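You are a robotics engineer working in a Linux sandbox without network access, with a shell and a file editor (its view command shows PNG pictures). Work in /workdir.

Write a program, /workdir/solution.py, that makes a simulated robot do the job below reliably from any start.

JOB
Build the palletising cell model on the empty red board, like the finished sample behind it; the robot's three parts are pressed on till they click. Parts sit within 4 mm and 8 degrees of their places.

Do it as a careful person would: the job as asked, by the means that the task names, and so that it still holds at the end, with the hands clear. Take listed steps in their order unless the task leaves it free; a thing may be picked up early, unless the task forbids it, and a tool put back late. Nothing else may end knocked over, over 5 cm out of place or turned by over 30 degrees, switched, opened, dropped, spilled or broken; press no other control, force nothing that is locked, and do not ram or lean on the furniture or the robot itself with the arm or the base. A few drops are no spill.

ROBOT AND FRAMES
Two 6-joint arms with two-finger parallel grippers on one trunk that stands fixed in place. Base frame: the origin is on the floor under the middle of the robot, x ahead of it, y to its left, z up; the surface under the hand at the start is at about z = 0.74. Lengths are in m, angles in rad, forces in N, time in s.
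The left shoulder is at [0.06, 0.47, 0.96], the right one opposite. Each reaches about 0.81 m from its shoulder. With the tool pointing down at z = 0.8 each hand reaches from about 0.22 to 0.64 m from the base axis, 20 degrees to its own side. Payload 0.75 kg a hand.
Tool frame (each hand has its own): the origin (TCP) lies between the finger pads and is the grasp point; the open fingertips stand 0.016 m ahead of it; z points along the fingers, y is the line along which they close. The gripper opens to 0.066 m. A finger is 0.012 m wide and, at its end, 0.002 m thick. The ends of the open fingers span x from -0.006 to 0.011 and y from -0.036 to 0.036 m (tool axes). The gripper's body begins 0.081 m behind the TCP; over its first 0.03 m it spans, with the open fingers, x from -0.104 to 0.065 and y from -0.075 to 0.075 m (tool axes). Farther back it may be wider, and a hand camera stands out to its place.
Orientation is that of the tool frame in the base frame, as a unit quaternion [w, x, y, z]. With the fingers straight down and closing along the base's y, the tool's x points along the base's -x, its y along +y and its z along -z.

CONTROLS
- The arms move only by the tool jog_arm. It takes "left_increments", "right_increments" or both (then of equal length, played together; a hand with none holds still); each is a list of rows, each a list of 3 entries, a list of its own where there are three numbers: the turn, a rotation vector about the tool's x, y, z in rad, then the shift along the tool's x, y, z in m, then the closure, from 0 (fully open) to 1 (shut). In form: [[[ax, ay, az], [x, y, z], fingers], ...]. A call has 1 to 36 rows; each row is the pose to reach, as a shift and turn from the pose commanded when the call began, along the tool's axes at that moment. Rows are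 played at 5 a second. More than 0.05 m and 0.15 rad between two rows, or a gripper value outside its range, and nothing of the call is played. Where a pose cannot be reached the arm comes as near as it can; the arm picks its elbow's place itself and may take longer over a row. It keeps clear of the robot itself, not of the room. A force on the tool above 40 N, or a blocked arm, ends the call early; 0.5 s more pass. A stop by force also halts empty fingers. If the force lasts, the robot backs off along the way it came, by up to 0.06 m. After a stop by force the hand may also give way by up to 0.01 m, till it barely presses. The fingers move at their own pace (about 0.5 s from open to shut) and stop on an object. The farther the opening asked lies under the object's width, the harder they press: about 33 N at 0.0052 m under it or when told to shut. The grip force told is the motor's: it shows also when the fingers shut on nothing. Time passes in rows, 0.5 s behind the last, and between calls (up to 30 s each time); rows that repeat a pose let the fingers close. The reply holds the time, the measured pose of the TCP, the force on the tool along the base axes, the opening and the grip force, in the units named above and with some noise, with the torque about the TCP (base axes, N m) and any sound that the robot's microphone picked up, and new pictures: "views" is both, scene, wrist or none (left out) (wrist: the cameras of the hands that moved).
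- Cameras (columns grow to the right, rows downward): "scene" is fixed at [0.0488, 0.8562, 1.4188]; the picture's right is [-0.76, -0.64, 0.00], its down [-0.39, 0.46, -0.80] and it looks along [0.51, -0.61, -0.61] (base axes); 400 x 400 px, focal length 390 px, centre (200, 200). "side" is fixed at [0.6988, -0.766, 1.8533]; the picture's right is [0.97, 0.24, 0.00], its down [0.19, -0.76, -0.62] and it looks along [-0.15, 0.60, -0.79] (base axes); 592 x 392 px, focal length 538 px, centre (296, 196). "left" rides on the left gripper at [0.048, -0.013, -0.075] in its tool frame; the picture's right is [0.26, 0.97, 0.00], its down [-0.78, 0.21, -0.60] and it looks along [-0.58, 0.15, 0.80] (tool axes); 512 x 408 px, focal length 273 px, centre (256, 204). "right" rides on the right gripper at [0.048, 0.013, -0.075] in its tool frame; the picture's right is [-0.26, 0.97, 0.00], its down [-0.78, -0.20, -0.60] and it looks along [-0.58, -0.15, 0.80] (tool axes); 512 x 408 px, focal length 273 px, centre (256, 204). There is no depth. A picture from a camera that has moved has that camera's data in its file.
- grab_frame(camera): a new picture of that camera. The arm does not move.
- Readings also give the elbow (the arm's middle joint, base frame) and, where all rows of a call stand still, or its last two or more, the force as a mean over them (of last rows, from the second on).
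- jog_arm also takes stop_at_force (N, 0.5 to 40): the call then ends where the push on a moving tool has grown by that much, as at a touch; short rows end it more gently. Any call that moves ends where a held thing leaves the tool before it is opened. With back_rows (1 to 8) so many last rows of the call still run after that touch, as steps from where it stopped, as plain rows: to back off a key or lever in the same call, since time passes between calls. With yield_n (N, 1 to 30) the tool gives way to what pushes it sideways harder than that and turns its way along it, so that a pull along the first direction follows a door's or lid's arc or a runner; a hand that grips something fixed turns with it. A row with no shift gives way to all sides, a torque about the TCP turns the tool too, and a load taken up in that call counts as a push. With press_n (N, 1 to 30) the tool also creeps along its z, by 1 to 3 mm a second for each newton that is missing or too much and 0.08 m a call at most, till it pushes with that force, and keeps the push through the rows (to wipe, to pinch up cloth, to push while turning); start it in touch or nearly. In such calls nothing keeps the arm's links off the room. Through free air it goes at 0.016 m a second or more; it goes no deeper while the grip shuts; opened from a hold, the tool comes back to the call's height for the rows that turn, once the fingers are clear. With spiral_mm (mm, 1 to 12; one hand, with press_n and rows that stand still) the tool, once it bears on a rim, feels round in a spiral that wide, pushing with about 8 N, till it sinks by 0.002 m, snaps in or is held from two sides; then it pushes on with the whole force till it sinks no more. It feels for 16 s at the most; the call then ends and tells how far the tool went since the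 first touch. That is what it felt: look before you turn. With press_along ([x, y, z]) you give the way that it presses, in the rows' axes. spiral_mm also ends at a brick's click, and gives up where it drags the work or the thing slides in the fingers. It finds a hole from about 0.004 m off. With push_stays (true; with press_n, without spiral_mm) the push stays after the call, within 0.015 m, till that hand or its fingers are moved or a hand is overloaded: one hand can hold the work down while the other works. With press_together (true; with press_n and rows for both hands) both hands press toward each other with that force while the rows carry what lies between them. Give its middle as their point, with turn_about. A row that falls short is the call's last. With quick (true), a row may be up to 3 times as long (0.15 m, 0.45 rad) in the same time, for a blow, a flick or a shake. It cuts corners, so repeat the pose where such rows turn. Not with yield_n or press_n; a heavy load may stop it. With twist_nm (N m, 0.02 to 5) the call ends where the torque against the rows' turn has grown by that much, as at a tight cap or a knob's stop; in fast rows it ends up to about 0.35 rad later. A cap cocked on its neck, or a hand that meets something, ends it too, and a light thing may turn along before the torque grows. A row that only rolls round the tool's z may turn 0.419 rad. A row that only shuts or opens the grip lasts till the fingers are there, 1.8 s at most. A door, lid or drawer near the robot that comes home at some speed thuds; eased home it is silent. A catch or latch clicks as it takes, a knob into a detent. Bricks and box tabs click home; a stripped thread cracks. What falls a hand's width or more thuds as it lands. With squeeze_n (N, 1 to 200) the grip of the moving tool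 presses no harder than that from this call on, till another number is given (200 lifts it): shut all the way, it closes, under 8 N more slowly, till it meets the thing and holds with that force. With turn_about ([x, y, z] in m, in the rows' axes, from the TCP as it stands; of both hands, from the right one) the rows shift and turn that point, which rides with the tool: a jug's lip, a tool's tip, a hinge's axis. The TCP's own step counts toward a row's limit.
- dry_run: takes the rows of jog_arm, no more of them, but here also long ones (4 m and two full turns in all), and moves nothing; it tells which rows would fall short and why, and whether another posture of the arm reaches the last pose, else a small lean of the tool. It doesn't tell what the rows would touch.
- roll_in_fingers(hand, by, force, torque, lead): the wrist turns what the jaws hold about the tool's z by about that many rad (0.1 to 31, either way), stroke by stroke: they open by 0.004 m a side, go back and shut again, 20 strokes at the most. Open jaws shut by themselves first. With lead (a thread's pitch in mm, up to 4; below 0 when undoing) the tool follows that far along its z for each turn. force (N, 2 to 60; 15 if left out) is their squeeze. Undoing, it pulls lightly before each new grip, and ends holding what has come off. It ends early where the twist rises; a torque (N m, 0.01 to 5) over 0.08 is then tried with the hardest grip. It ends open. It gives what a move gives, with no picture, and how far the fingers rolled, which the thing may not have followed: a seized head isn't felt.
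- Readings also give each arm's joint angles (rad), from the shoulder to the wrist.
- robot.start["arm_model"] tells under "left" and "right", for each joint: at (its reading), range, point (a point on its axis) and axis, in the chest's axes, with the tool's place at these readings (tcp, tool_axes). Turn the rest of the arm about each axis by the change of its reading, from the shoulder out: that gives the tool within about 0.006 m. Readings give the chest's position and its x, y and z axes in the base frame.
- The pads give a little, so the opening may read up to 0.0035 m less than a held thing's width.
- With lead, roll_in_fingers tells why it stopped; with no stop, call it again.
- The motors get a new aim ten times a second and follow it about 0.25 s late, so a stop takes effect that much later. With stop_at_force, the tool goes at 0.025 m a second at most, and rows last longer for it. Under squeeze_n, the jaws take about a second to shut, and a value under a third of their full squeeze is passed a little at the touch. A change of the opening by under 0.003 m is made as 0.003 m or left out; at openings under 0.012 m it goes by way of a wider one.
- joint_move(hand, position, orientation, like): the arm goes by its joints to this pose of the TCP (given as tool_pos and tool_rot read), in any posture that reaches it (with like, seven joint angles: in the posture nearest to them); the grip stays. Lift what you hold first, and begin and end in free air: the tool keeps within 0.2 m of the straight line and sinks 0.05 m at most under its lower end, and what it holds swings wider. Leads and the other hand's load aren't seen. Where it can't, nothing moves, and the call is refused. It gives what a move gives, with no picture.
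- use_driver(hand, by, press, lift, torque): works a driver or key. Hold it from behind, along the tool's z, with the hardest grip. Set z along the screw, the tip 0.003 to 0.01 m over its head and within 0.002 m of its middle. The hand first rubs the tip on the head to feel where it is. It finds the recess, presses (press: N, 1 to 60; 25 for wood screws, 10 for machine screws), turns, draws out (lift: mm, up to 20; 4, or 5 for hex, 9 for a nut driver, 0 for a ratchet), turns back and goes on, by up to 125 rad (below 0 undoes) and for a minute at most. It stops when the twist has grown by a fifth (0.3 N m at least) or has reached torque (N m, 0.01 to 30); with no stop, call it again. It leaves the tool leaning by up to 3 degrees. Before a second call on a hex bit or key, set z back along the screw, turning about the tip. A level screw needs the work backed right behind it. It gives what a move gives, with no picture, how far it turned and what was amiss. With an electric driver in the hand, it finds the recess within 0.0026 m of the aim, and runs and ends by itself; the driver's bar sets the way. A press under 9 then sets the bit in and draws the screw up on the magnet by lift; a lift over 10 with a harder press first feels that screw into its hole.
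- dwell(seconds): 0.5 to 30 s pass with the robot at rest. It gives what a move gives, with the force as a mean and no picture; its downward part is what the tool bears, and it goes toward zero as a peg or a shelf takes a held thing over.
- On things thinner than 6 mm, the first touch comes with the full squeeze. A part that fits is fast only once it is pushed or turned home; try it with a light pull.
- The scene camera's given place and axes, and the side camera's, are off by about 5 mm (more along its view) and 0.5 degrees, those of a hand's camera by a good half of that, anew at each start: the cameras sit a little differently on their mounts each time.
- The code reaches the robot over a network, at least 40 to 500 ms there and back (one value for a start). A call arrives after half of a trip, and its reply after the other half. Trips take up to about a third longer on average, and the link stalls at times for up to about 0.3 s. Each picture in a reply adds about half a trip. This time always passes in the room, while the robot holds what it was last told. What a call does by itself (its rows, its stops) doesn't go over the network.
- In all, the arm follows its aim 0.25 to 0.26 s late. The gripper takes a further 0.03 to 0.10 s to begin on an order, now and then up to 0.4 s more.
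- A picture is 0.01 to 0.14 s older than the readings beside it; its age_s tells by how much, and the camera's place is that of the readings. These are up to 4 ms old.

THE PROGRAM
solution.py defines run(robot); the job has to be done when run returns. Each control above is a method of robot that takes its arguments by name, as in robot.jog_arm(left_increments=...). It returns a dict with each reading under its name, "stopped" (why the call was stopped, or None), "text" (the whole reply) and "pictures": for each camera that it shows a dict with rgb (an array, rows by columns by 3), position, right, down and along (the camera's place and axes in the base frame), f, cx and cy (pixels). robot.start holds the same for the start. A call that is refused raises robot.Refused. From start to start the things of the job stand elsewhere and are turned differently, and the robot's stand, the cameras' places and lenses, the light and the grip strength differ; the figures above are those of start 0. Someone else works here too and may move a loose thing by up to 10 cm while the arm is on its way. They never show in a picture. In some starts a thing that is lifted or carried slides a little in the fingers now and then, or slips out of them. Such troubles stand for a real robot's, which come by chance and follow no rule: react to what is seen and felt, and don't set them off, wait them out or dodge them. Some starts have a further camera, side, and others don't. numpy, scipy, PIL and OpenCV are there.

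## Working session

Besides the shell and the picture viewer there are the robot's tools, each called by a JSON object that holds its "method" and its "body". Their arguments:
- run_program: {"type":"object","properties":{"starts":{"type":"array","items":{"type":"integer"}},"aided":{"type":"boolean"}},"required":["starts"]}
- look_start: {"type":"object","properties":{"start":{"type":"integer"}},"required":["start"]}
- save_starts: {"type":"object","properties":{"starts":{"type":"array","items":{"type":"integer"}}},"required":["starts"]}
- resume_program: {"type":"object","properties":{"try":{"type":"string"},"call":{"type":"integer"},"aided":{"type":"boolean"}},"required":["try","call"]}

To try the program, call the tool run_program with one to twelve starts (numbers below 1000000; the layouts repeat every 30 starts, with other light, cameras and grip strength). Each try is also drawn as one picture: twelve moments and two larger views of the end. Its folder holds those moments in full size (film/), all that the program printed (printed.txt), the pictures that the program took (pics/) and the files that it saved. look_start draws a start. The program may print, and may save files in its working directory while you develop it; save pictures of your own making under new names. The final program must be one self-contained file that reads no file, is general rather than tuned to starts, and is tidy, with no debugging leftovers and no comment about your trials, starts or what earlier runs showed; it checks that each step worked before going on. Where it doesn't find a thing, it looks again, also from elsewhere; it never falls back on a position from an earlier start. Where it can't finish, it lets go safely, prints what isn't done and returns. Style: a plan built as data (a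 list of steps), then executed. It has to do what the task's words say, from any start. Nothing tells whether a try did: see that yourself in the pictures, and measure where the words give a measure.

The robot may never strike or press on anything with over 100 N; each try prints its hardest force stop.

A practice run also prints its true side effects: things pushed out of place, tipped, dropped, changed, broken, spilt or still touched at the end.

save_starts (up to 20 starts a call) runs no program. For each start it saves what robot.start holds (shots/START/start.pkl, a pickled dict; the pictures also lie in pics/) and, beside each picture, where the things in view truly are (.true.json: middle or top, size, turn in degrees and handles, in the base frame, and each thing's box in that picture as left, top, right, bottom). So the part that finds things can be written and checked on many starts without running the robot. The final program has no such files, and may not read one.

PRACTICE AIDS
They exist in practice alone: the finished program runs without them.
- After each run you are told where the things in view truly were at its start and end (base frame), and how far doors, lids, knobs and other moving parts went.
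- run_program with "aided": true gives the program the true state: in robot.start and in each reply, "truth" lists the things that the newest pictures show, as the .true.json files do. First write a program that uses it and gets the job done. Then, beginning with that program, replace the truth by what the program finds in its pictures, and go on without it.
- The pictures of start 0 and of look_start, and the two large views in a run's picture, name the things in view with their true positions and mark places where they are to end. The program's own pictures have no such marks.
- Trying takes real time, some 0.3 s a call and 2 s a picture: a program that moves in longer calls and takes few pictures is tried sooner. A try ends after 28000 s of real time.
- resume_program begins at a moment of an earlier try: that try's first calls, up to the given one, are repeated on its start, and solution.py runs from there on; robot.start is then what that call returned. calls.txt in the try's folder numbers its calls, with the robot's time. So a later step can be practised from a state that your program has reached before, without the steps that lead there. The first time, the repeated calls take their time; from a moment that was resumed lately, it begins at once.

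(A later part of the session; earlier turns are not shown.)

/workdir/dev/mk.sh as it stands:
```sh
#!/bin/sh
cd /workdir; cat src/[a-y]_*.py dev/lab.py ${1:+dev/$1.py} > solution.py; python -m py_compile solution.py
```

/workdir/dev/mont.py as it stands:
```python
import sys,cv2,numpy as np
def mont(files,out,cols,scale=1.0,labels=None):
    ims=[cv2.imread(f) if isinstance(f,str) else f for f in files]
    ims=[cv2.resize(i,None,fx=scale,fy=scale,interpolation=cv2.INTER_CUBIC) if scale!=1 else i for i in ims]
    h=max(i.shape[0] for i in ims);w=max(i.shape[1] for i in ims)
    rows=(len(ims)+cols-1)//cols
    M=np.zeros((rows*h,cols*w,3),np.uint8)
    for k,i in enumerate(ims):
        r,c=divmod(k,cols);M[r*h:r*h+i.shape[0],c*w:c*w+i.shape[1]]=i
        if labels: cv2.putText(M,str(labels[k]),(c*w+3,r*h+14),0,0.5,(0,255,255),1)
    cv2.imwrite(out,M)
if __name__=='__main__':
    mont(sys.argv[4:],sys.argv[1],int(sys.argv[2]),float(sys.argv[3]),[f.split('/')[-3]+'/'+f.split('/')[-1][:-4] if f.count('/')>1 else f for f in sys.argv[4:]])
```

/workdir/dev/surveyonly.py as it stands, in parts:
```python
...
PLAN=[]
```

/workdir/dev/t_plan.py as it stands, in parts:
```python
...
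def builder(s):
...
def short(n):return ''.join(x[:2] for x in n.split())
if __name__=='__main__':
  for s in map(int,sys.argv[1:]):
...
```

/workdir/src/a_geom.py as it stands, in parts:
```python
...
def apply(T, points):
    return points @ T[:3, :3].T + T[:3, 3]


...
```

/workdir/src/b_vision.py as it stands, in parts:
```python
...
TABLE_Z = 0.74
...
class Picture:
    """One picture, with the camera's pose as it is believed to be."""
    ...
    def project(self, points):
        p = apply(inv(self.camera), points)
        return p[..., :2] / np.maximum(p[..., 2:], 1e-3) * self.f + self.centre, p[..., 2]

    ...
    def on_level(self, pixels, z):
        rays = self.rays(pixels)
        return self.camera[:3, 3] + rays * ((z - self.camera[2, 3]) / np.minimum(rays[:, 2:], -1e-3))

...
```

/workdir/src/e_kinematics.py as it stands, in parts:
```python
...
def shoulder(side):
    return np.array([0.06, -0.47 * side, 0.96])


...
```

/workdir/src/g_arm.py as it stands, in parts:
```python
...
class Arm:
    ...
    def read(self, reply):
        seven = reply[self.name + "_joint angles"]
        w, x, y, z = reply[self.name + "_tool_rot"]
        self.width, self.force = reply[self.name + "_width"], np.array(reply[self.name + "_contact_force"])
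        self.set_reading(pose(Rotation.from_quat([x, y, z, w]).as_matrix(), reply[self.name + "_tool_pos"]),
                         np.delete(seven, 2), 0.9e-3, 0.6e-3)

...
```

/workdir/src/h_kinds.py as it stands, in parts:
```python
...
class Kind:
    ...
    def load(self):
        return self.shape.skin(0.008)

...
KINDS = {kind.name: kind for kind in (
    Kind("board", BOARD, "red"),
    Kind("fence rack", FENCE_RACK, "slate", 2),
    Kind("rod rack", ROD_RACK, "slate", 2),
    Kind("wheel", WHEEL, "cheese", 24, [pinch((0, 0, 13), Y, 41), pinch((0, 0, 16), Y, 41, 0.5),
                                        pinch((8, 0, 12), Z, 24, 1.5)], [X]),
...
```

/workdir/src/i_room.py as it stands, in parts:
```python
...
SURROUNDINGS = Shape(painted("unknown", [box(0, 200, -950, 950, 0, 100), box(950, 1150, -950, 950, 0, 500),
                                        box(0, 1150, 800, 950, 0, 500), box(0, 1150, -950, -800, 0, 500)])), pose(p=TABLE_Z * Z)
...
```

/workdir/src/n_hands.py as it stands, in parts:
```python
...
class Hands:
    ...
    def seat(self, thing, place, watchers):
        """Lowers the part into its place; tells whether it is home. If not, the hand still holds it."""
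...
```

{"method": "run_program", "body": {"starts": [79,80,81,83,85,86,87,88]}}

```text
start 79: the program ran to its end; ended at 53 s after 26 calls; force stops 0; side effects: none; picture: runs/024_start79/film.png
truly, at the start (base frame, m): model board middle [0.493, 0.093, 0.755], turned -89.0 degrees; magazine post middle [0.682, 0.509, 0.798], turned -106.0 degrees; model fence middle [0.637, -0.136, 0.789], turned -7.0 degrees; magazine post middle [0.669, 0.463, 0.798], turned -106.0 degrees; model fence middle [0.631, -0.185, 0.789], turned -7.0 degrees; magazine post middle [0.656, 0.417, 0.798], turned -106.0 degrees; model fence middle [0.625, -0.235, 0.789], turned -7.0 degrees; model beacon middle [0.643, 0.37, 0.798], turned -106.0 degrees; model pallet middle [0.477, -0.128, 0.748], turned -85.0 degrees; model cabinet middle [0.304, 0.166, 0.783], turned 102.0 degrees; model wheel middle [0.499, 0.405, 0.752], turned -147.0 degrees; model wheel middle [0.575, 0.314, 0.752], turned -87.0 degrees; model wheel middle [0.654, 0.223, 0.752], turned -7.0 degrees; model wheel middle [0.368, 0.334, 0.752], turned -10.0 degrees; model wheel middle [0.42, 0.403, 0.752], turned 39.0 degrees; robot base middle [0.526, -0.227, 0.763], turned -104.0 degrees
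truly, at the end (base frame, m): model board middle [0.493, 0.093, 0.755], turned -89.0 degrees; magazine post middle [0.682, 0.509, 0.798], turned -106.0 degrees; model fence middle [0.637, -0.136, 0.789], turned -7.0 degrees; magazine post middle [0.669, 0.463, 0.798], turned -106.0 degrees; model fence middle [0.631, -0.185, 0.789], turned -7.0 degrees; magazine post middle [0.656, 0.417, 0.798], turned -106.0 degrees; model fence middle [0.625, -0.235, 0.789], turned -7.0 degrees; model beacon middle [0.643, 0.37, 0.798], turned -106.0 degrees; model pallet middle [0.477, -0.128, 0.748], turned -85.0 degrees; model cabinet middle [0.304, 0.166, 0.783], turned 102.0 degrees; model wheel middle [0.499, 0.405, 0.752], turned -147.0 degrees; model wheel middle [0.575, 0.314, 0.752], turned -87.0 degrees; model wheel middle [0.654, 0.223, 0.752], turned -7.0 degrees; model wheel middle [0.368, 0.334, 0.752], turned -10.0 degrees; model wheel middle [0.42, 0.403, 0.752], turned 39.0 degrees; robot base middle [0.526, -0.227, 0.763], turned -104.0 degrees
The model is built.

start 80: the program ran to its end; ended at 47 s after 24 calls; force stops 0; side effects: none; picture: runs/024_start80/film.png
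truly, at the start (base frame, m): model board middle [0.464, -0.058, 0.755], turned 79.0 degrees; magazine post middle [0.555, 0.352, 0.798], turned -85.0 degrees; model fence middle [0.575, -0.292, 0.789], turned 2.0 degrees; magazine post middle [0.559, 0.304, 0.798], turned -85.0 degrees; model fence middle [0.576, -0.342, 0.789], turned 2.0 degrees; magazine post middle [0.564, 0.257, 0.798], turned -85.0 degrees; model fence middle [0.578, -0.392, 0.789], turned 2.0 degrees; model beacon middle [0.568, 0.209, 0.798], turned -85.0 degrees; model pallet middle [0.415, -0.326, 0.748], turned -56.0 degrees; model cabinet middle [0.641, 0.244, 0.783], turned -168.0 degrees; model wheel middle [0.461, 0.205, 0.752], turned 74.0 degrees; model wheel middle [0.291, 0.266, 0.752], turned 170.0 degrees; model wheel middle [0.669, 0.335, 0.752], turned -136.0 degrees; model wheel middle [0.472, 0.332, 0.752], turned -13.0 degrees; model wheel middle [0.461, 0.41, 0.752], turned -44.0 degrees; robot base middle [0.43, -0.481, 0.763], turned -36.0 degrees
truly, at the end (base frame, m): model board middle [0.464, -0.058, 0.755], turned 79.0 degrees; magazine post middle [0.555, 0.352, 0.798], turned -85.0 degrees; model fence middle [0.575, -0.292, 0.789], turned 2.0 degrees; magazine post middle [0.559, 0.304, 0.798], turned -85.0 degrees; model fence middle [0.576, -0.342, 0.789], turned 2.0 degrees; magazine post middle [0.564, 0.257, 0.798], turned -85.0 degrees; model fence middle [0.578, -0.392, 0.789], turned 2.0 degrees; model beacon middle [0.568, 0.209, 0.798], turned -85.0 degrees; model pallet middle [0.415, -0.326, 0.748], turned -56.0 degrees; model cabinet middle [0.641, 0.244, 0.783], turned -168.0 degrees; model wheel middle [0.461, 0.205, 0.752], turned 74.0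 degrees; model wheel middle [0.291, 0.266, 0.752], turned 170.0 degrees; model wheel middle [0.669, 0.335, 0.752], turned -136.0 degrees; model wheel middle [0.472, 0.332, 0.752], turned -13.0 degrees; model wheel middle [0.461, 0.41, 0.752], turned -44.0 degrees; robot base middle [0.43, -0.481, 0.763], turned -36.0 degrees
The model is built.

start 81: the program ran to its end; ended at 61 s after 24 calls; force stops 0; side effects: none; picture: runs/024_start81/film.png
truly, at the start (base frame, m): model board middle [0.458, 0.064, 0.755], turned -92.0 degrees; magazine post middle [0.584, 0.461, 0.798], turned -93.0 degrees; model fence middle [0.605, -0.176, 0.789], turned -8.0 degrees; magazine post middle [0.582, 0.413, 0.798], turned -93.0 degrees; model fence middle [0.599, -0.225, 0.789], turned -8.0 degrees; magazine post middle [0.579, 0.365, 0.798], turned -93.0 degrees; model fence middle [0.592, -0.275, 0.789], turned -8.0 degrees; model beacon middle [0.577, 0.317, 0.798], turned -93.0 degrees; model pallet middle [0.44, -0.169, 0.748], turned -76.0 degrees; model cabinet middle [0.628, 0.101, 0.783], turned 139.0 degrees; model wheel middle [0.288, 0.24, 0.752], turned -152.0 degrees; model wheel middle [0.625, 0.214, 0.752], turned -14.0 degrees; model wheel middle [0.447, 0.329, 0.752], turned 17.0 degrees; model wheel middle [0.456, 0.476, 0.752], turned 161.0 degrees; model wheel middle [0.376, 0.322, 0.752], turned 38.0 degrees; robot base middle [0.711, -0.344, 0.763], turned 23.0 degrees
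truly, at the end (base frame, m): model board middle [0.458, 0.064, 0.755], turned -92.0 degrees; magazine post middle [0.584, 0.461, 0.798], turned -93.0 degrees; model fence middle [0.605, -0.176, 0.789], turned -8.0 degrees; magazine post middle [0.582, 0.413, 0.798], turned -93.0 degrees; model fence middle [0.599, -0.225, 0.789], turned -8.0 degrees; magazine post middle [0.579, 0.365, 0.798], turned -93.0 degrees; model fence middle [0.592, -0.275, 0.789], turned -8.0 degrees; model beacon middle [0.577, 0.317, 0.798], turned -93.0 degrees; model pallet middle [0.44, -0.169, 0.748], turned -76.0 degrees; model cabinet middle [0.628, 0.101, 0.783], turned 139.0 degrees; model wheel middle [0.288, 0.24, 0.752], turned -152.0 degrees; model wheel middle [0.625, 0.214, 0.752], turned -14.0 degrees; model wheel middle [0.447, 0.329, 0.752], turned 17.0 degrees; model wheel middle [0.456, 0.476, 0.752], turned 161.0 degrees; model wheel middle [0.376, 0.322, 0.752], turned 38.0 degrees; robot base middle [0.711, -0.344, 0.763], turned 23.0 degrees
The model is built.

start 83: the program ran to its end; ended at 55 s after 26 calls; force stops 0; side effects: none; picture: runs/024_start83/film.png
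truly, at the start (base frame, m): model board middle [0.519, 0.068, 0.755], turned -88.0 degrees; magazine post middle [0.611, 0.448, 0.798], turned -95.0 degrees; model fence middle [0.649, -0.184, 0.789], turned 0.0 degrees; magazine post middle [0.606, 0.4, 0.798], turned -95.0 degrees; model fence middle [0.649, -0.234, 0.789], turned 0.0 degrees; magazine post middle [0.602, 0.352, 0.798], turned -95.0 degrees; model fence middle [0.648, -0.284, 0.789], turned 0.0 degrees; model beacon middle [0.598, 0.304, 0.798], turned -95.0 degrees; model pallet middle [0.477, -0.2, 0.748], turned 95.0 degrees; model cabinet middle [0.356, 0.045, 0.783], turned -104.0 degrees; model wheel middle [0.425, 0.512, 0.752], turned -134.0 degrees; model wheel middle [0.734, 0.484, 0.752], turned -121.0 degrees; model wheel middle [0.347, 0.12, 0.752], turned -80.0 degrees; model wheel middle [0.503, 0.309, 0.752], turned -33.0 degrees; model wheel middle [0.498, 0.452, 0.752], turned 48.0 degrees; robot base middle [0.632, -0.399, 0.763], turned 178.0 degrees
truly, at the end (base frame, m): model board middle [0.519, 0.068, 0.755], turned -88.0 degrees; magazine post middle [0.611, 0.448, 0.798], turned -95.0 degrees; model fence middle [0.649, -0.184, 0.789], turned 0.0 degrees; magazine post middle [0.606, 0.4, 0.798], turned -95.0 degrees; model fence middle [0.649, -0.234, 0.789], turned 0.0 degrees; magazine post middle [0.602, 0.352, 0.798], turned -95.0 degrees; model fence middle [0.648, -0.284, 0.789], turned 0.0 degrees; model beacon middle [0.598, 0.304, 0.798], turned -95.0 degrees; model pallet middle [0.477, -0.2, 0.748], turned 95.0 degrees; model cabinet middle [0.356, 0.045, 0.783], turned -104.0 degrees; model wheel middle [0.425, 0.512, 0.752], turned -134.0 degrees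; model wheel middle [0.734, 0.484, 0.752], turned -121.0 degrees; model wheel middle [0.347, 0.12, 0.752], turned -80.0 degrees; model wheel middle [0.503, 0.309, 0.752], turned -33.0 degrees; model wheel middle [0.498, 0.452, 0.752], turned 48.0 degrees; robot base middle [0.632, -0.399, 0.763], turned 178.0 degrees
The model is built.

start 85: the program ran to its end; ended at 148 s after 61 calls; force stops 0; side effects: none; picture: runs/024_start85/film.png
truly, at the start (base frame, m): model board middle [0.489, 0.023, 0.755], turned -91.0 degrees; magazine post middle [0.596, 0.394, 0.798], turned -83.0 degrees; model fence middle [0.635, -0.256, 0.789], turned 20.0 degrees; magazine post middle [0.602, 0.346, 0.798], turned -83.0 degrees; model fence middle [0.652, -0.303, 0.789], turned 20.0 degrees; magazine post middle [0.608, 0.299, 0.798], turned -83.0 degrees; model fence middle [0.67, -0.35, 0.789], turned 20.0 degrees; model beacon middle [0.615, 0.251, 0.798], turned -83.0 degrees; model pallet middle [0.501, -0.234, 0.748], turned -67.0 degrees; model cabinet middle [0.648, 0.139, 0.783], turned -118.0 degrees; model wheel middle [0.531, 0.498, 0.752], turned -177.0 degrees; model wheel middle [0.357, 0.479, 0.752], turned -149.0 degrees; model wheel middle [0.402, 0.346, 0.752], turned -90.0 degrees; model wheel middle [0.324, 0.058, 0.752], turned 84.0 degrees; model wheel middle [0.531, 0.29, 0.752], turned -9.0 degrees; robot base middle [0.533, -0.447, 0.763], turned 7.0 degrees
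truly, at the end (base frame, m): model board middle [0.489, 0.023, 0.755], turned -91.0 degrees; magazine post middle [0.596, 0.394, 0.798], turned -83.0 degrees; model fence middle [0.635, -0.256, 0.789], turned 20.0 degrees; magazine post middle [0.602, 0.346, 0.798], turned -83.0 degrees; model fence middle [0.652, -0.303, 0.789], turned 20.0 degrees; magazine post middle [0.608, 0.299, 0.798], turned -83.0 degrees; model fence middle [0.67, -0.35, 0.789], turned 20.0 degrees; model beacon middle [0.615, 0.251, 0.798], turned -83.0 degrees; model pallet middle [0.501, -0.234, 0.748], turned -67.0 degrees; model cabinet middle [0.648, 0.139, 0.783], turned -118.0 degrees; model wheel middle [0.531, 0.498, 0.752], turned -177.0 degrees; model wheel middle [0.357, 0.479, 0.752], turned -149.0 degrees; model wheel middle [0.402, 0.346, 0.752], turned -90.0 degrees; model wheel middle [0.324, 0.058, 0.752], turned 84.0 degrees; model wheel middle [0.531, 0.29, 0.752], turned -9.0 degrees; robot base middle [0.533, -0.447, 0.763], turned 7.0 degrees
The model is built.

start 86: the program ran to its end; ended at 166 s after 63 calls; force stops 0; side effects: none; picture: runs/024_start86/film.png
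truly, at the start (base frame, m): model board middle [0.449, 0.029, 0.755], turned -89.0 degrees; magazine post middle [0.541, 0.485, 0.798], turned -94.0 degrees; model fence middle [0.566, -0.222, 0.789], turned 7.0 degrees; magazine post middle [0.538, 0.437, 0.798], turned -94.0 degrees; model fence middle [0.572, -0.272, 0.789], turned 7.0 degrees; magazine post middle [0.534, 0.389, 0.798], turned -94.0 degrees; model fence middle [0.578, -0.322, 0.789], turned 7.0 degrees; model beacon middle [0.531, 0.341, 0.798], turned -94.0 degrees; model pallet middle [0.435, -0.236, 0.748], turned 60.0 degrees; model cabinet middle [0.608, -0.067, 0.783], turned 16.0 degrees; model wheel middle [0.271, 0.134, 0.752], turned -59.0 degrees; model wheel middle [0.703, 0.366, 0.752], turned -105.0 degrees; model wheel middle [0.368, 0.317, 0.752], turned -14.0 degrees; model wheel middle [0.307, 0.402, 0.752], turned 85.0 degrees; model wheel middle [0.58, 0.261, 0.752], turned -178.0 degrees; robot base middle [0.617, -0.437, 0.763], turned -3.0 degrees
truly, at the end (base frame, m): model board middle [0.449, 0.029, 0.755], turned -89.0 degrees; magazine post middle [0.541, 0.485, 0.798], turned -94.0 degrees; model fence middle [0.566, -0.222, 0.789], turned 7.0 degrees; magazine post middle [0.538, 0.437, 0.798], turned -94.0 degrees; model fence middle [0.572, -0.272, 0.789], turned 7.0 degrees; magazine post middle [0.534, 0.389, 0.798], turned -94.0 degrees; model fence middle [0.578, -0.322, 0.789], turned 7.0 degrees; model beacon middle [0.531, 0.341, 0.798], turned -94.0 degrees; model pallet middle [0.435, -0.236, 0.748], turned 60.0 degrees; model cabinet middle [0.608, -0.067, 0.783], turned 16.0 degrees; model wheel middle [0.271, 0.134, 0.752], turned -59.0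 degrees; model wheel middle [0.703, 0.366, 0.752], turned -105.0 degrees; model wheel middle [0.368, 0.317, 0.752], turned -14.0 degrees; model wheel middle [0.307, 0.402, 0.752], turned 85.0 degrees; model wheel middle [0.58, 0.261, 0.752], turned -178.0 degrees; robot base middle [0.617, -0.437, 0.763], turned -3.0 degrees
The model is built.

start 87: the program ran to its end; ended at 48 s after 24 calls; force stops 0; side effects: none; picture: runs/024_start87/film.png
truly, at the start (base frame, m): model board middle [0.441, 0.105, 0.755], turned -162.0 degrees; magazine post middle [0.565, 0.487, 0.798], turned -90.0 degrees; model fence middle [0.594, -0.17, 0.789], turned -1.0 degrees; magazine post middle [0.565, 0.439, 0.798], turned -90.0 degrees; model fence middle [0.594, -0.22, 0.789], turned -1.0 degrees; magazine post middle [0.565, 0.391, 0.798], turned -90.0 degrees; model fence middle [0.593, -0.27, 0.789], turned -1.0 degrees; model beacon middle [0.565, 0.343, 0.798], turned -90.0 degrees; model pallet middle [0.465, -0.213, 0.748], turned -12.0 degrees; model cabinet middle [0.465, 0.421, 0.783], turned -60.0 degrees; model wheel middle [0.315, 0.491, 0.752], turned 130.0 degrees; model wheel middle [0.647, 0.395, 0.752], turned -168.0 degrees; model wheel middle [0.36, 0.387, 0.752], turned -139.0 degrees; model wheel middle [0.492, 0.302, 0.752], turned -92.0 degrees; model wheel middle [0.382, 0.495, 0.752], turned -172.0 degrees; robot base middle [0.312, -0.343, 0.763], turned 86.0 degrees
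truly, at the end (base frame, m): model board middle [0.441, 0.105, 0.755], turned -162.0 degrees; magazine post middle [0.565, 0.487, 0.798], turned -90.0 degrees; model fence middle [0.594, -0.17, 0.789], turned -1.0 degrees; magazine post middle [0.565, 0.439, 0.798], turned -90.0 degrees; model fence middle [0.594, -0.22, 0.789], turned -1.0 degrees; magazine post middle [0.565, 0.391, 0.798], turned -90.0 degrees; model fence middle [0.593, -0.27, 0.789], turned -1.0 degrees; model beacon middle [0.565, 0.343, 0.798], turned -90.0 degrees; model pallet middle [0.465, -0.213, 0.748], turned -12.0 degrees; model cabinet middle [0.465, 0.421, 0.783], turned -60.0 degrees; model wheel middle [0.315, 0.491, 0.752], turned 130.0 degrees; model wheel middle [0.647, 0.395, 0.752], turned -168.0 degrees; model wheel middle [0.36, 0.387, 0.752], turned -139.0 degrees; model wheel middle [0.492, 0.302, 0.752], turned -92.0 degrees; model wheel middle [0.382, 0.495, 0.752], turned -172.0 degrees; robot base middle [0.312, -0.343, 0.763], turned 86.0 degrees
The model is built.

start 88: the program ran to its end; ended at 49 s after 24 calls; force stops 0; side effects: none; picture: runs/024_start88/film.png
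truly, at the start (base frame, m): model board middle [0.438, 0.061, 0.755], turned -92.0 degrees; magazine post middle [0.552, 0.459, 0.798], turned -92.0 degrees; model fence middle [0.536, -0.221, 0.789], turned 2.0 degrees; magazine post middle [0.55, 0.411, 0.798], turned -92.0 degrees; model fence middle [0.537, -0.271, 0.789], turned 2.0 degrees; magazine post middle [0.548, 0.363, 0.798], turned -92.0 degrees; model fence middle [0.539, -0.321, 0.789], turned 2.0 degrees; model beacon middle [0.547, 0.315, 0.798], turned -92.0 degrees; model pallet middle [0.318, -0.202, 0.748], turned -109.0 degrees; model cabinet middle [0.629, 0.261, 0.783], turned 35.0 degrees; model wheel middle [0.323, 0.458, 0.752], turned 53.0 degrees; model wheel middle [0.462, 0.447, 0.752], turned -51.0 degrees; model wheel middle [0.605, 0.145, 0.752], turned 126.0 degrees; model wheel middle [0.476, 0.329, 0.752], turned 23.0 degrees; model wheel middle [0.277, 0.126, 0.752], turned 106.0 degrees; robot base middle [0.407, -0.445, 0.763], turned -12.0 degrees
truly, at the end (base frame, m): model board middle [0.438, 0.061, 0.755], turned -92.0 degrees; magazine post middle [0.552, 0.459, 0.798], turned -92.0 degrees; model fence middle [0.536, -0.221, 0.789], turned 2.0 degrees; magazine post middle [0.55, 0.411, 0.798], turned -92.0 degrees; model fence middle [0.537, -0.271, 0.789], turned 2.0 degrees; magazine post middle [0.548, 0.363, 0.798], turned -92.0 degrees; model fence middle [0.539, -0.321, 0.789], turned 2.0 degrees; model beacon middle [0.547, 0.315, 0.798], turned -92.0 degrees; model pallet middle [0.318, -0.202, 0.748], turned -109.0 degrees; model cabinet middle [0.629, 0.261, 0.783], turned 35.0 degrees; model wheel middle [0.323, 0.458, 0.752], turned 53.0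 degrees; model wheel middle [0.462, 0.447, 0.752], turned -51.0 degrees; model wheel middle [0.605, 0.145, 0.752], turned 126.0 degrees; model wheel middle [0.476, 0.329, 0.752], turned 23.0 degrees; model wheel middle [0.277, 0.126, 0.752], turned 106.0 degrees; robot base middle [0.407, -0.445, 0.763], turned -12.0 degrees
The model is built.
```

```bash
cd /workdir; export OMP_NUM_THREADS=1 OPENBLAS_NUM_THREADS=1; sh dev/mk.sh; for s in 79 80 81 83 85 86 87 88; do cp runs/024_start$s/lay.pkl dev/lay_$s.pkl; grep "search.*False" runs/024_start$s/log.txt | head -1 | sed "s/^/$s /"| cut -c1-120; done; grep -h "search.*False" runs/024_start8[56]/log.txt | awk '{print $6,$7}' | sort | uniq -c; (python dev/t_plan.py 79 80 81 83 30 36 52 > /tmp/a.txt & python dev/t_plan.py 85 86 87 88 61 64 68 32 59; wait; cat /tmp/a.txt)
```

```text
85 [26 48s c20 w93] search forearm False [0.2, 0.2, 0, 0, 0.18, 0.08, 0.12, 0.19]  8
86 [26 53s c15 w83] search forearm False [0.21, 0, 0.05, 0.02, 0, 0.03, 0, 0.04]  8
     33 forearm False
85 mawh1 mawh2 mawh3 po1 po2 po3 pa pawh1 pawh2 ba be:P4.9 ca:T4.0 fe1:P4.9 fe2 fe3 upar:P4.0 !!forearm(picks [] fin 15) 3+5s
86 mawh1 mawh2 mawh3 po1 po2 po3 pa pawh1 pawh2 ba be ca:T3.2 fe1:P4.8 fe2 fe3 upar:P3.5 !!forearm(picks [] fin 18) 2+4s
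87 mawh1 mawh2 mawh3 po1 po2 po3 pa pawh1 pawh2 ba:T2.5 be ca fe1 fe2 fe3 upar:P4.1 fo:P4.3 2+3s
88 mawh1 mawh2 mawh3 po1 po2 po3 pa pawh1 pawh2 ba be ca fe1:P4.6 fe2 fe3 !!upper arm(picks [0] fin 178) !!forearm(picks [20] fin 20) 2+4s
61 mawh1 mawh2 mawh3 po1 po2 po3 pa pawh1 pawh2 ba be:P5.7 ca fe1:P4.2 fe2 fe3 upar:P3.7 fo:P4.4 2+4s
64 mawh1 mawh2 mawh3 po1 po2 po3 pa pawh1 pawh2 ba be ca fe1:P4.2 fe2:P4.5 fe3:3.4 upar:P3.4 fo:P7.3 2+5s
68 mawh1 mawh2 mawh3 po1 po2 po3 pa pawh1 pawh2 ba be ca fe1:P5.1 fe2 fe3 upar:P4.2 fo:P5.5 2+3s
32 mawh1 mawh2 mawh3 po1 po2 po3 pa pawh1 pawh2 ba fe2 be:P5.2 fe1:P5.7 ca fe3 upar:P3.6 !!forearm(picks [] fin 15) 2+3s
59 mawh1 mawh2 mawh3 po1 po2 po3 pa pawh1 pawh2 be:5.1 ca fe1:P7.9 fe2:P8.2 fe3 ba:T3.3 upar:P4.0 fo:P4.2 2+4s
79 mawh1 mawh2 mawh3 po1 po2 po3 pa pawh1 pawh2 ba:T2.0 be fe2:P4.4 ca fe1:P4.1 fe3 upar:P3.5 fo:P4.5 3+4s
80 mawh1:T2.0 mawh2:T2.0 mawh3:T2.1 po1:3.6 po2:P4.9 po3:P5.2 pa:T3.9 pawh1 pawh2 ba be ca:T2.4 fe1 fe2 fe3:P4.7 upar:P12.1 !!forearm(picks [39] fin 15) 2+7s
81 mawh1 mawh2 mawh3 po1 po2 po3 pa pawh1 pawh2 ba be ca:T3.0 fe1:P4.1 fe2 fe3 upar:P3.5 fo:P4.5 2+4s
83 mawh1 mawh2 mawh3 po1 po2 po3 pa pawh1 pawh2 ba:T2.5 be:P5.2 ca fe1:P4.5 fe2:P9.8 fe3 upar:P3.6 fo:P4.4 2+4s
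30 mawh1 mawh2 mawh3 po1 po2 po3 pa pawh1 ba:T2.3 be ca fe1:P4.1 fe2:P9.7 fe3:4.5 upar:P3.5 fo:P4.4 !!pallet wheel 2(picks [0] fin 16) 2+4s
36 mawh1 mawh2 mawh3 po1 po2 po3 pa pawh1 pawh2 ba fe1:4.1 be:P5.2 fe2 fe3 upar:P4.1 fo:P5.3 !!cabinet(picks [0] fin 68) 2+4s
52 mawh1 mawh2 mawh3 po1 po2 po3 pa:T2.6 pawh1 pawh2 ba:T2.4 be ca fe1 fe2 fe3:P4.4 upar:P3.7 !!forearm(picks [30] fin 13) 2+4s
```

```bash
cd /workdir; export OMP_NUM_THREADS=1; ls runs/024_start85/film | tail -3; python - <<'E'
import cv2,numpy as np,glob
ims=[]
for r in ('024_start85','024_start86','018_start32'):
    f=sorted(glob.glob(f'/workdir/runs/{r}/pics/*_right.png'))
    print(r,len(f),[x[-13:-10] for x in f][:8])
    f=f[2:6] if r[:3]=='024' else f[-4:]
    ims.append(np.hstack([cv2.imread(x) for x in f]))
im=np.vstack(ims);cv2.imwrite('/workdir/view/a.png',(255*(im/255.)**.75).astype(np.uint8))
E
```

```text
09_126s.png
10_138s.png
11_148s.png
024_start85 13 ['000', '020', '023', '024', '026', '029', '031', '036']
024_start86 13 ['000', '021', '024', '025', '027', '030', '032', '037']
018_start32 5 ['000', '024', '028', '032', '035']
```

View /workdir/view/a.png

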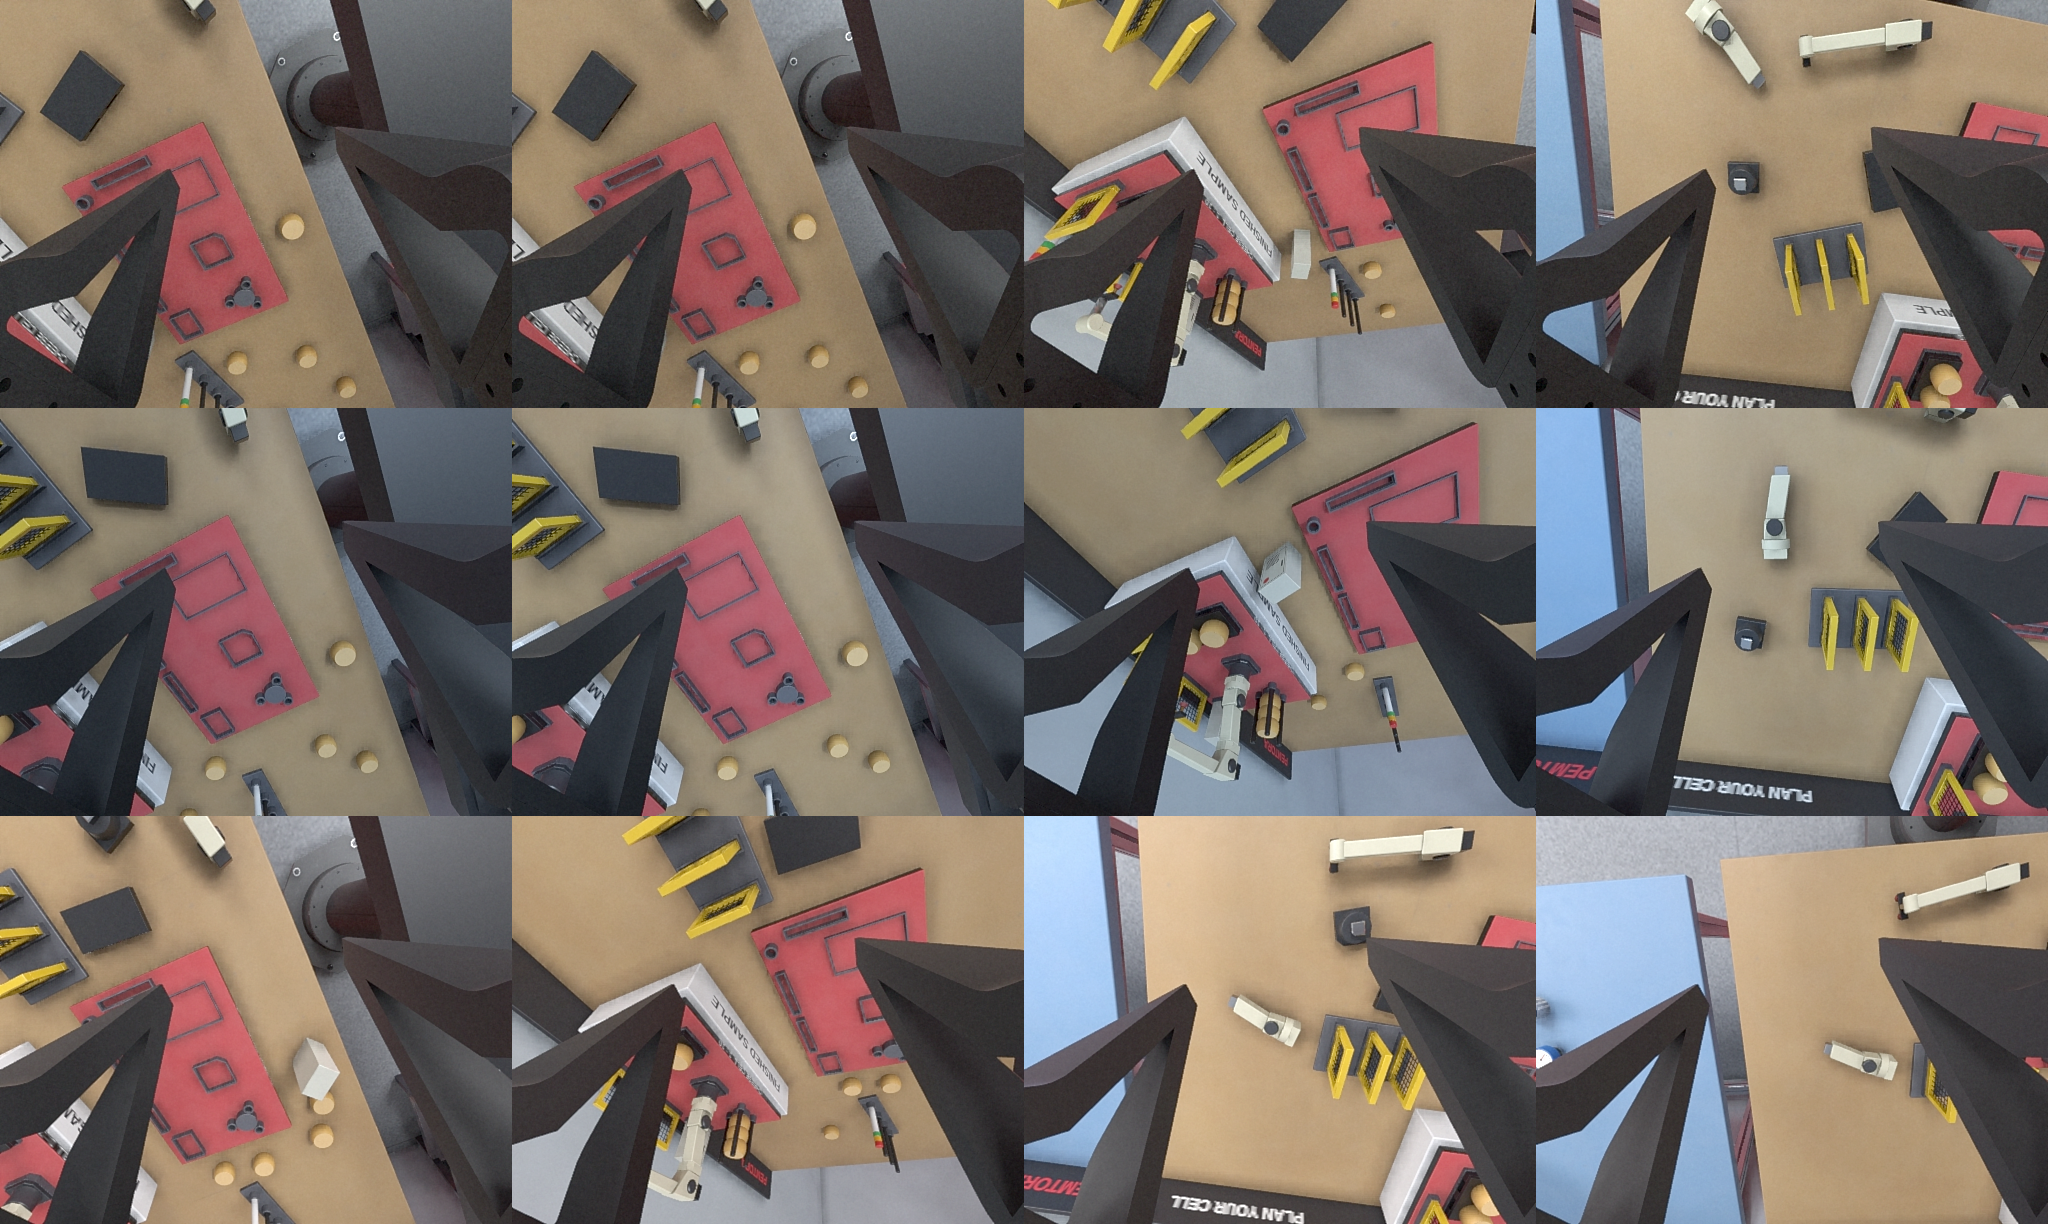

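```bash
cd /workdir; export OMP_NUM_THREADS=1; cat > dev/top.py <<'E'
exec(open('/workdir/dev/t_plan.py').read().split("if __name__")[0])
def top(b,tag):
    w=b.world;S=900;im=np.full((int(.8*S),int(1.0*S)+100,3),235,np.uint8)
    P=lambda p:np.int32(np.c_[(0.55-p[:,1])*S*1.0,(0.9-p[:,0])*S])
    scene=[SURROUNDINGS]+w.scene()+[(KINDS[s.kind].shape,b.seat(s)) for s in PLAN if s.name not in b.placed]
    pcs=[(apply(T,c),k>len(w.scene())) for k,(sh,T) in enumerate(scene) for c in sh.pieces]
    for c,ghost in sorted(pcs,key=lambda c:c[0][:,2].max()):
        h=(c[:,2].max()-TABLE_Z)/.2;col=tuple(int(x) for x in cv2.applyColorMap(np.uint8([[min(255,h*255)]]),cv2.COLORMAP_TURBO)[0,0])
        if ghost:cv2.polylines(im,[cv2.convexHull(P(c))],True,(255,255,255) if h<.6 else (255,0,255),1)
        else:cv2.fillConvexPoly(im,cv2.convexHull(P(c)),col)
    for sd in(1,-1):
        for r in(.6,.7):cv2.circle(im,tuple(P(shoulder(sd)[None])[0].tolist()),int(r*S),(0,0,0),1)
    cv2.putText(im,str(tag),(10,40),0,1.2,(0,0,0),2);return im
if __name__=='__main__':
    ims=[cv2.resize(top(builder(int(s)),s),None,fx=.65,fy=.65,interpolation=cv2.INTER_AREA) for s in sys.argv[1:]]
    while len(ims)%3:ims.append(ims[0]*0)
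    cv2.imwrite('/workdir/view/a.png',np.vstack([np.hstack(ims[i:i+3]) for i in range(0,len(ims),3)]))
E
python dev/top.py 30 36 52 67 73 80 88
```

```text
(no output)
```

View /workdir/view/a.png

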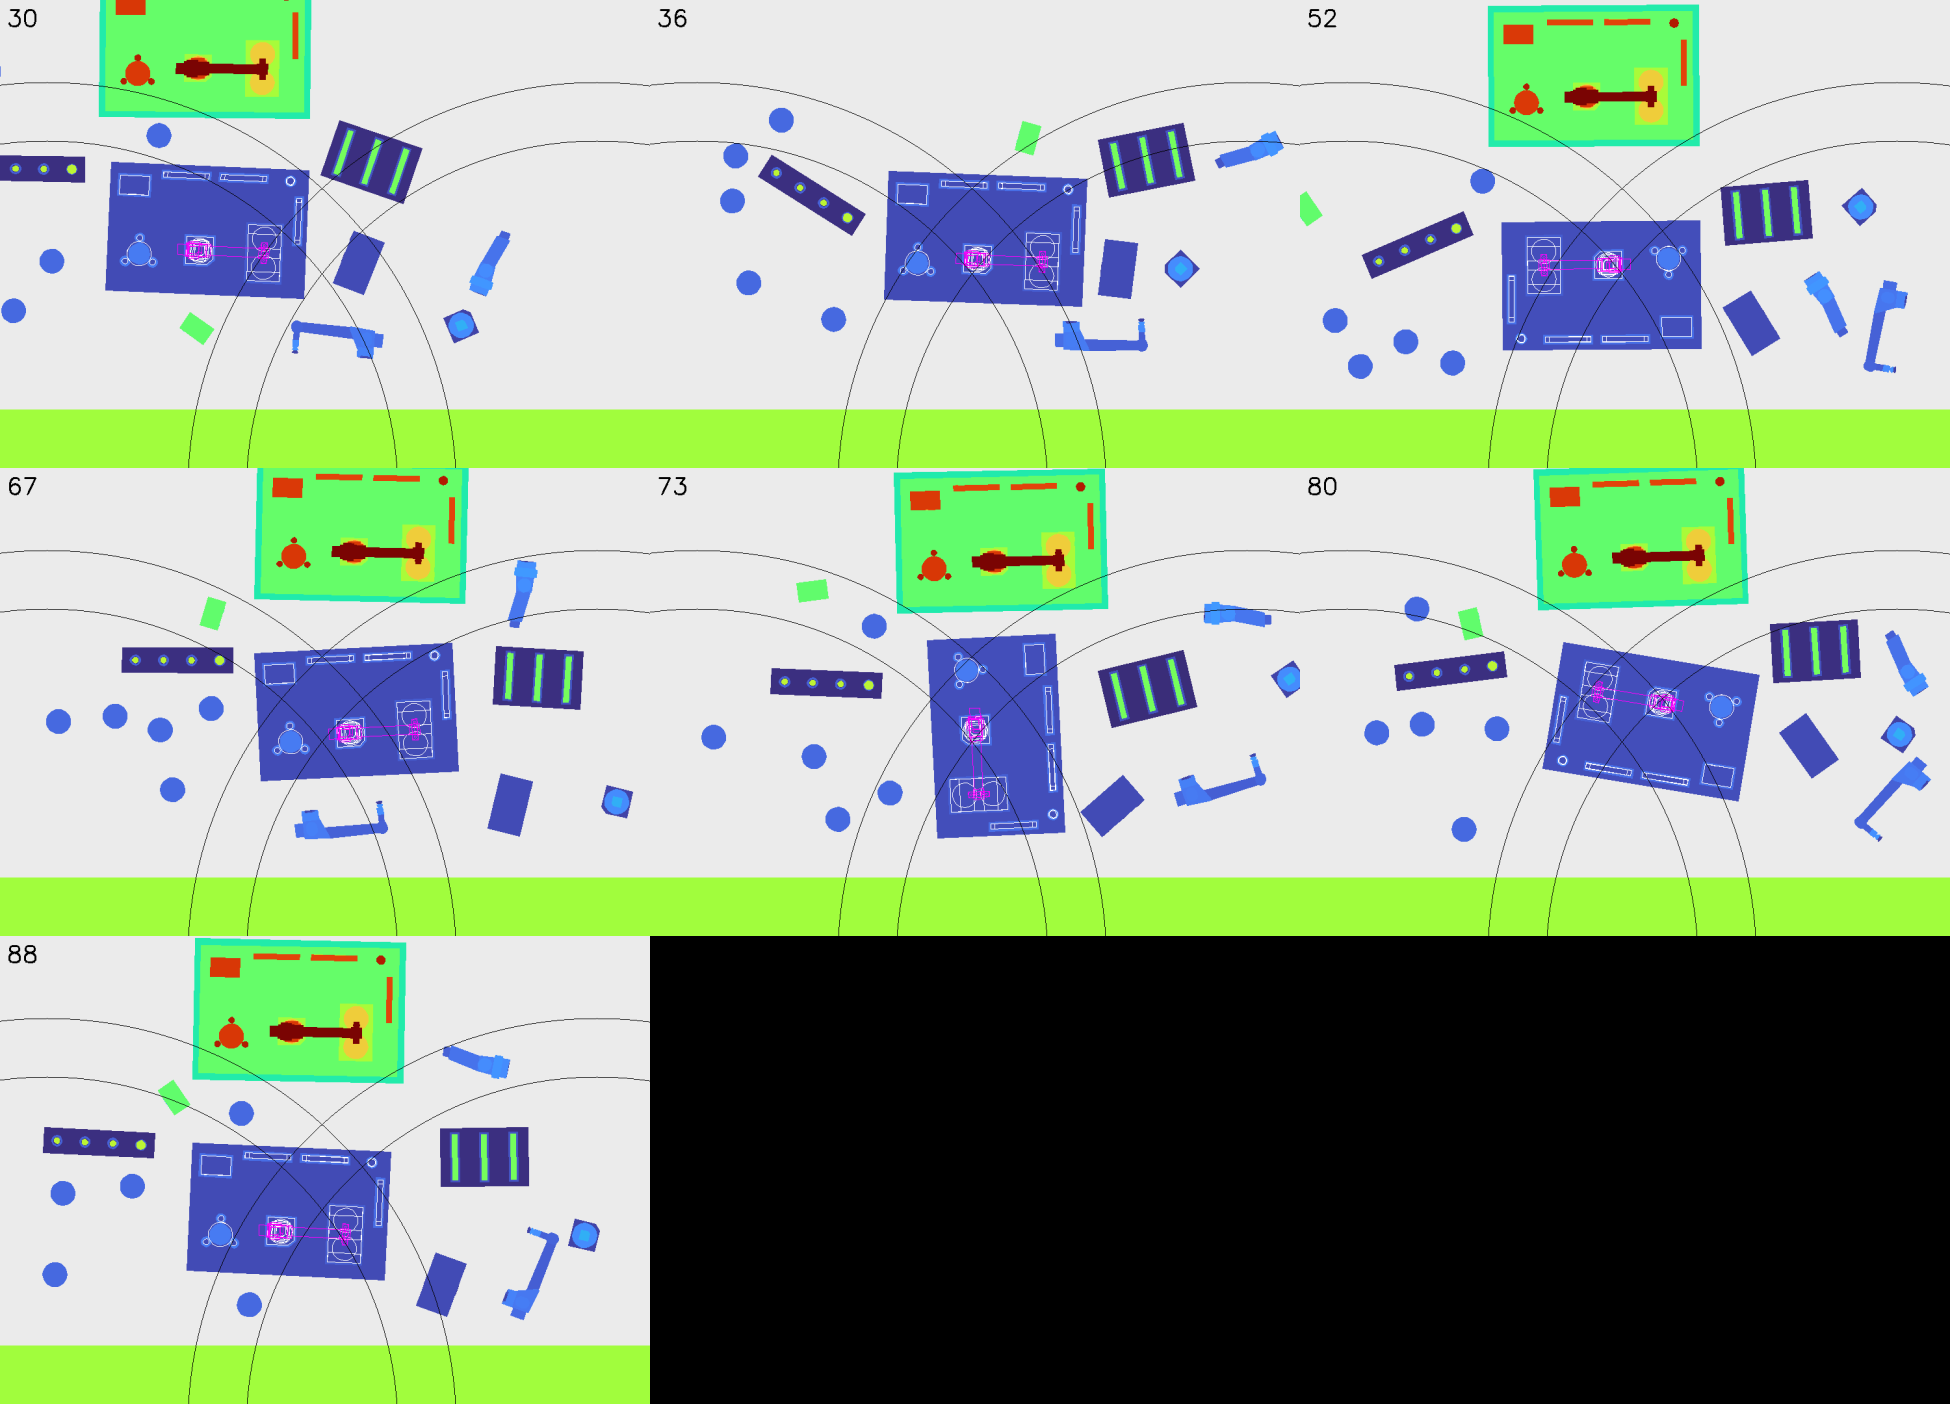

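```bash
cd /workdir; export OMP_NUM_THREADS=1; cat > /tmp/t.py <<'E'
exec(open('/workdir/dev/core.py').read())
import json
def pic(f):
    d=json.load(open(f+'.json'));d['rgb']=cv2.imread(f+'.png')[...,::-1];return Picture(d)
ims=[]
for f in ('runs/023_start64/pics/000_scene','start0/pics/000_side','runs/024_start85/pics/020_right','runs/023_start68/pics/441_left'):
    p=pic(f)
    if 'runs' in f and 'scene' not in f:
        n=int(f.split('/')[-1][:3]);r=f.split('/pics')[0]
        for v in glob.glob(r+'/v*.pkl'):
            d=pickle.load(open(v,'rb'))
            if d['call']==n and n>30:p.camera=d['camera']
    im=cv2.resize((255*(p.rgb[...,::-1]/255.)**.55).astype(np.uint8),None,fx=1.8,fy=1.8)
    for x,z,c in((.14,.833,(0,255,0)),(.17,.833,(0,255,255)),(.2,.833,(0,0,255)),(.22,.74,(255,0,0))):
        q,d=p.project(np.c_[np.full(140,x),np.linspace(-.7,.7,140),np.full(140,z)])
        for u in q[d>.03]:cv2.circle(im,tuple(np.int32(np.clip(u*1.8,-9,9999)).tolist()),1,c,-1)
    ims.append(cv2.copyMakeBorder(im,0,800,0,800,0)[:730,:930])
    if 'scene' in f:print(p.on_level(np.array([[348.,116]]),.833))
cv2.imwrite('view/a.png',np.vstack([np.hstack(ims[:2]),np.hstack(ims[2:])]))
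E
python /tmp/t.py
```

```text
[[-0.23 -0.04  0.83]]Traceback (most recent call last):
  File "/tmp/t.py", line 7, in <module>
    p=pic(f)
  File "/tmp/t.py", line 4, in pic
    d=json.load(open(f+'.json'));d['rgb']=cv2.imread(f+'.png')[...,::-1];return Picture(d)
                ~~~~^^^^^^^^^^^
FileNotFoundError: [Errno 2] No such file or directory: 'runs/023_start68/pics/441_left.json'
```

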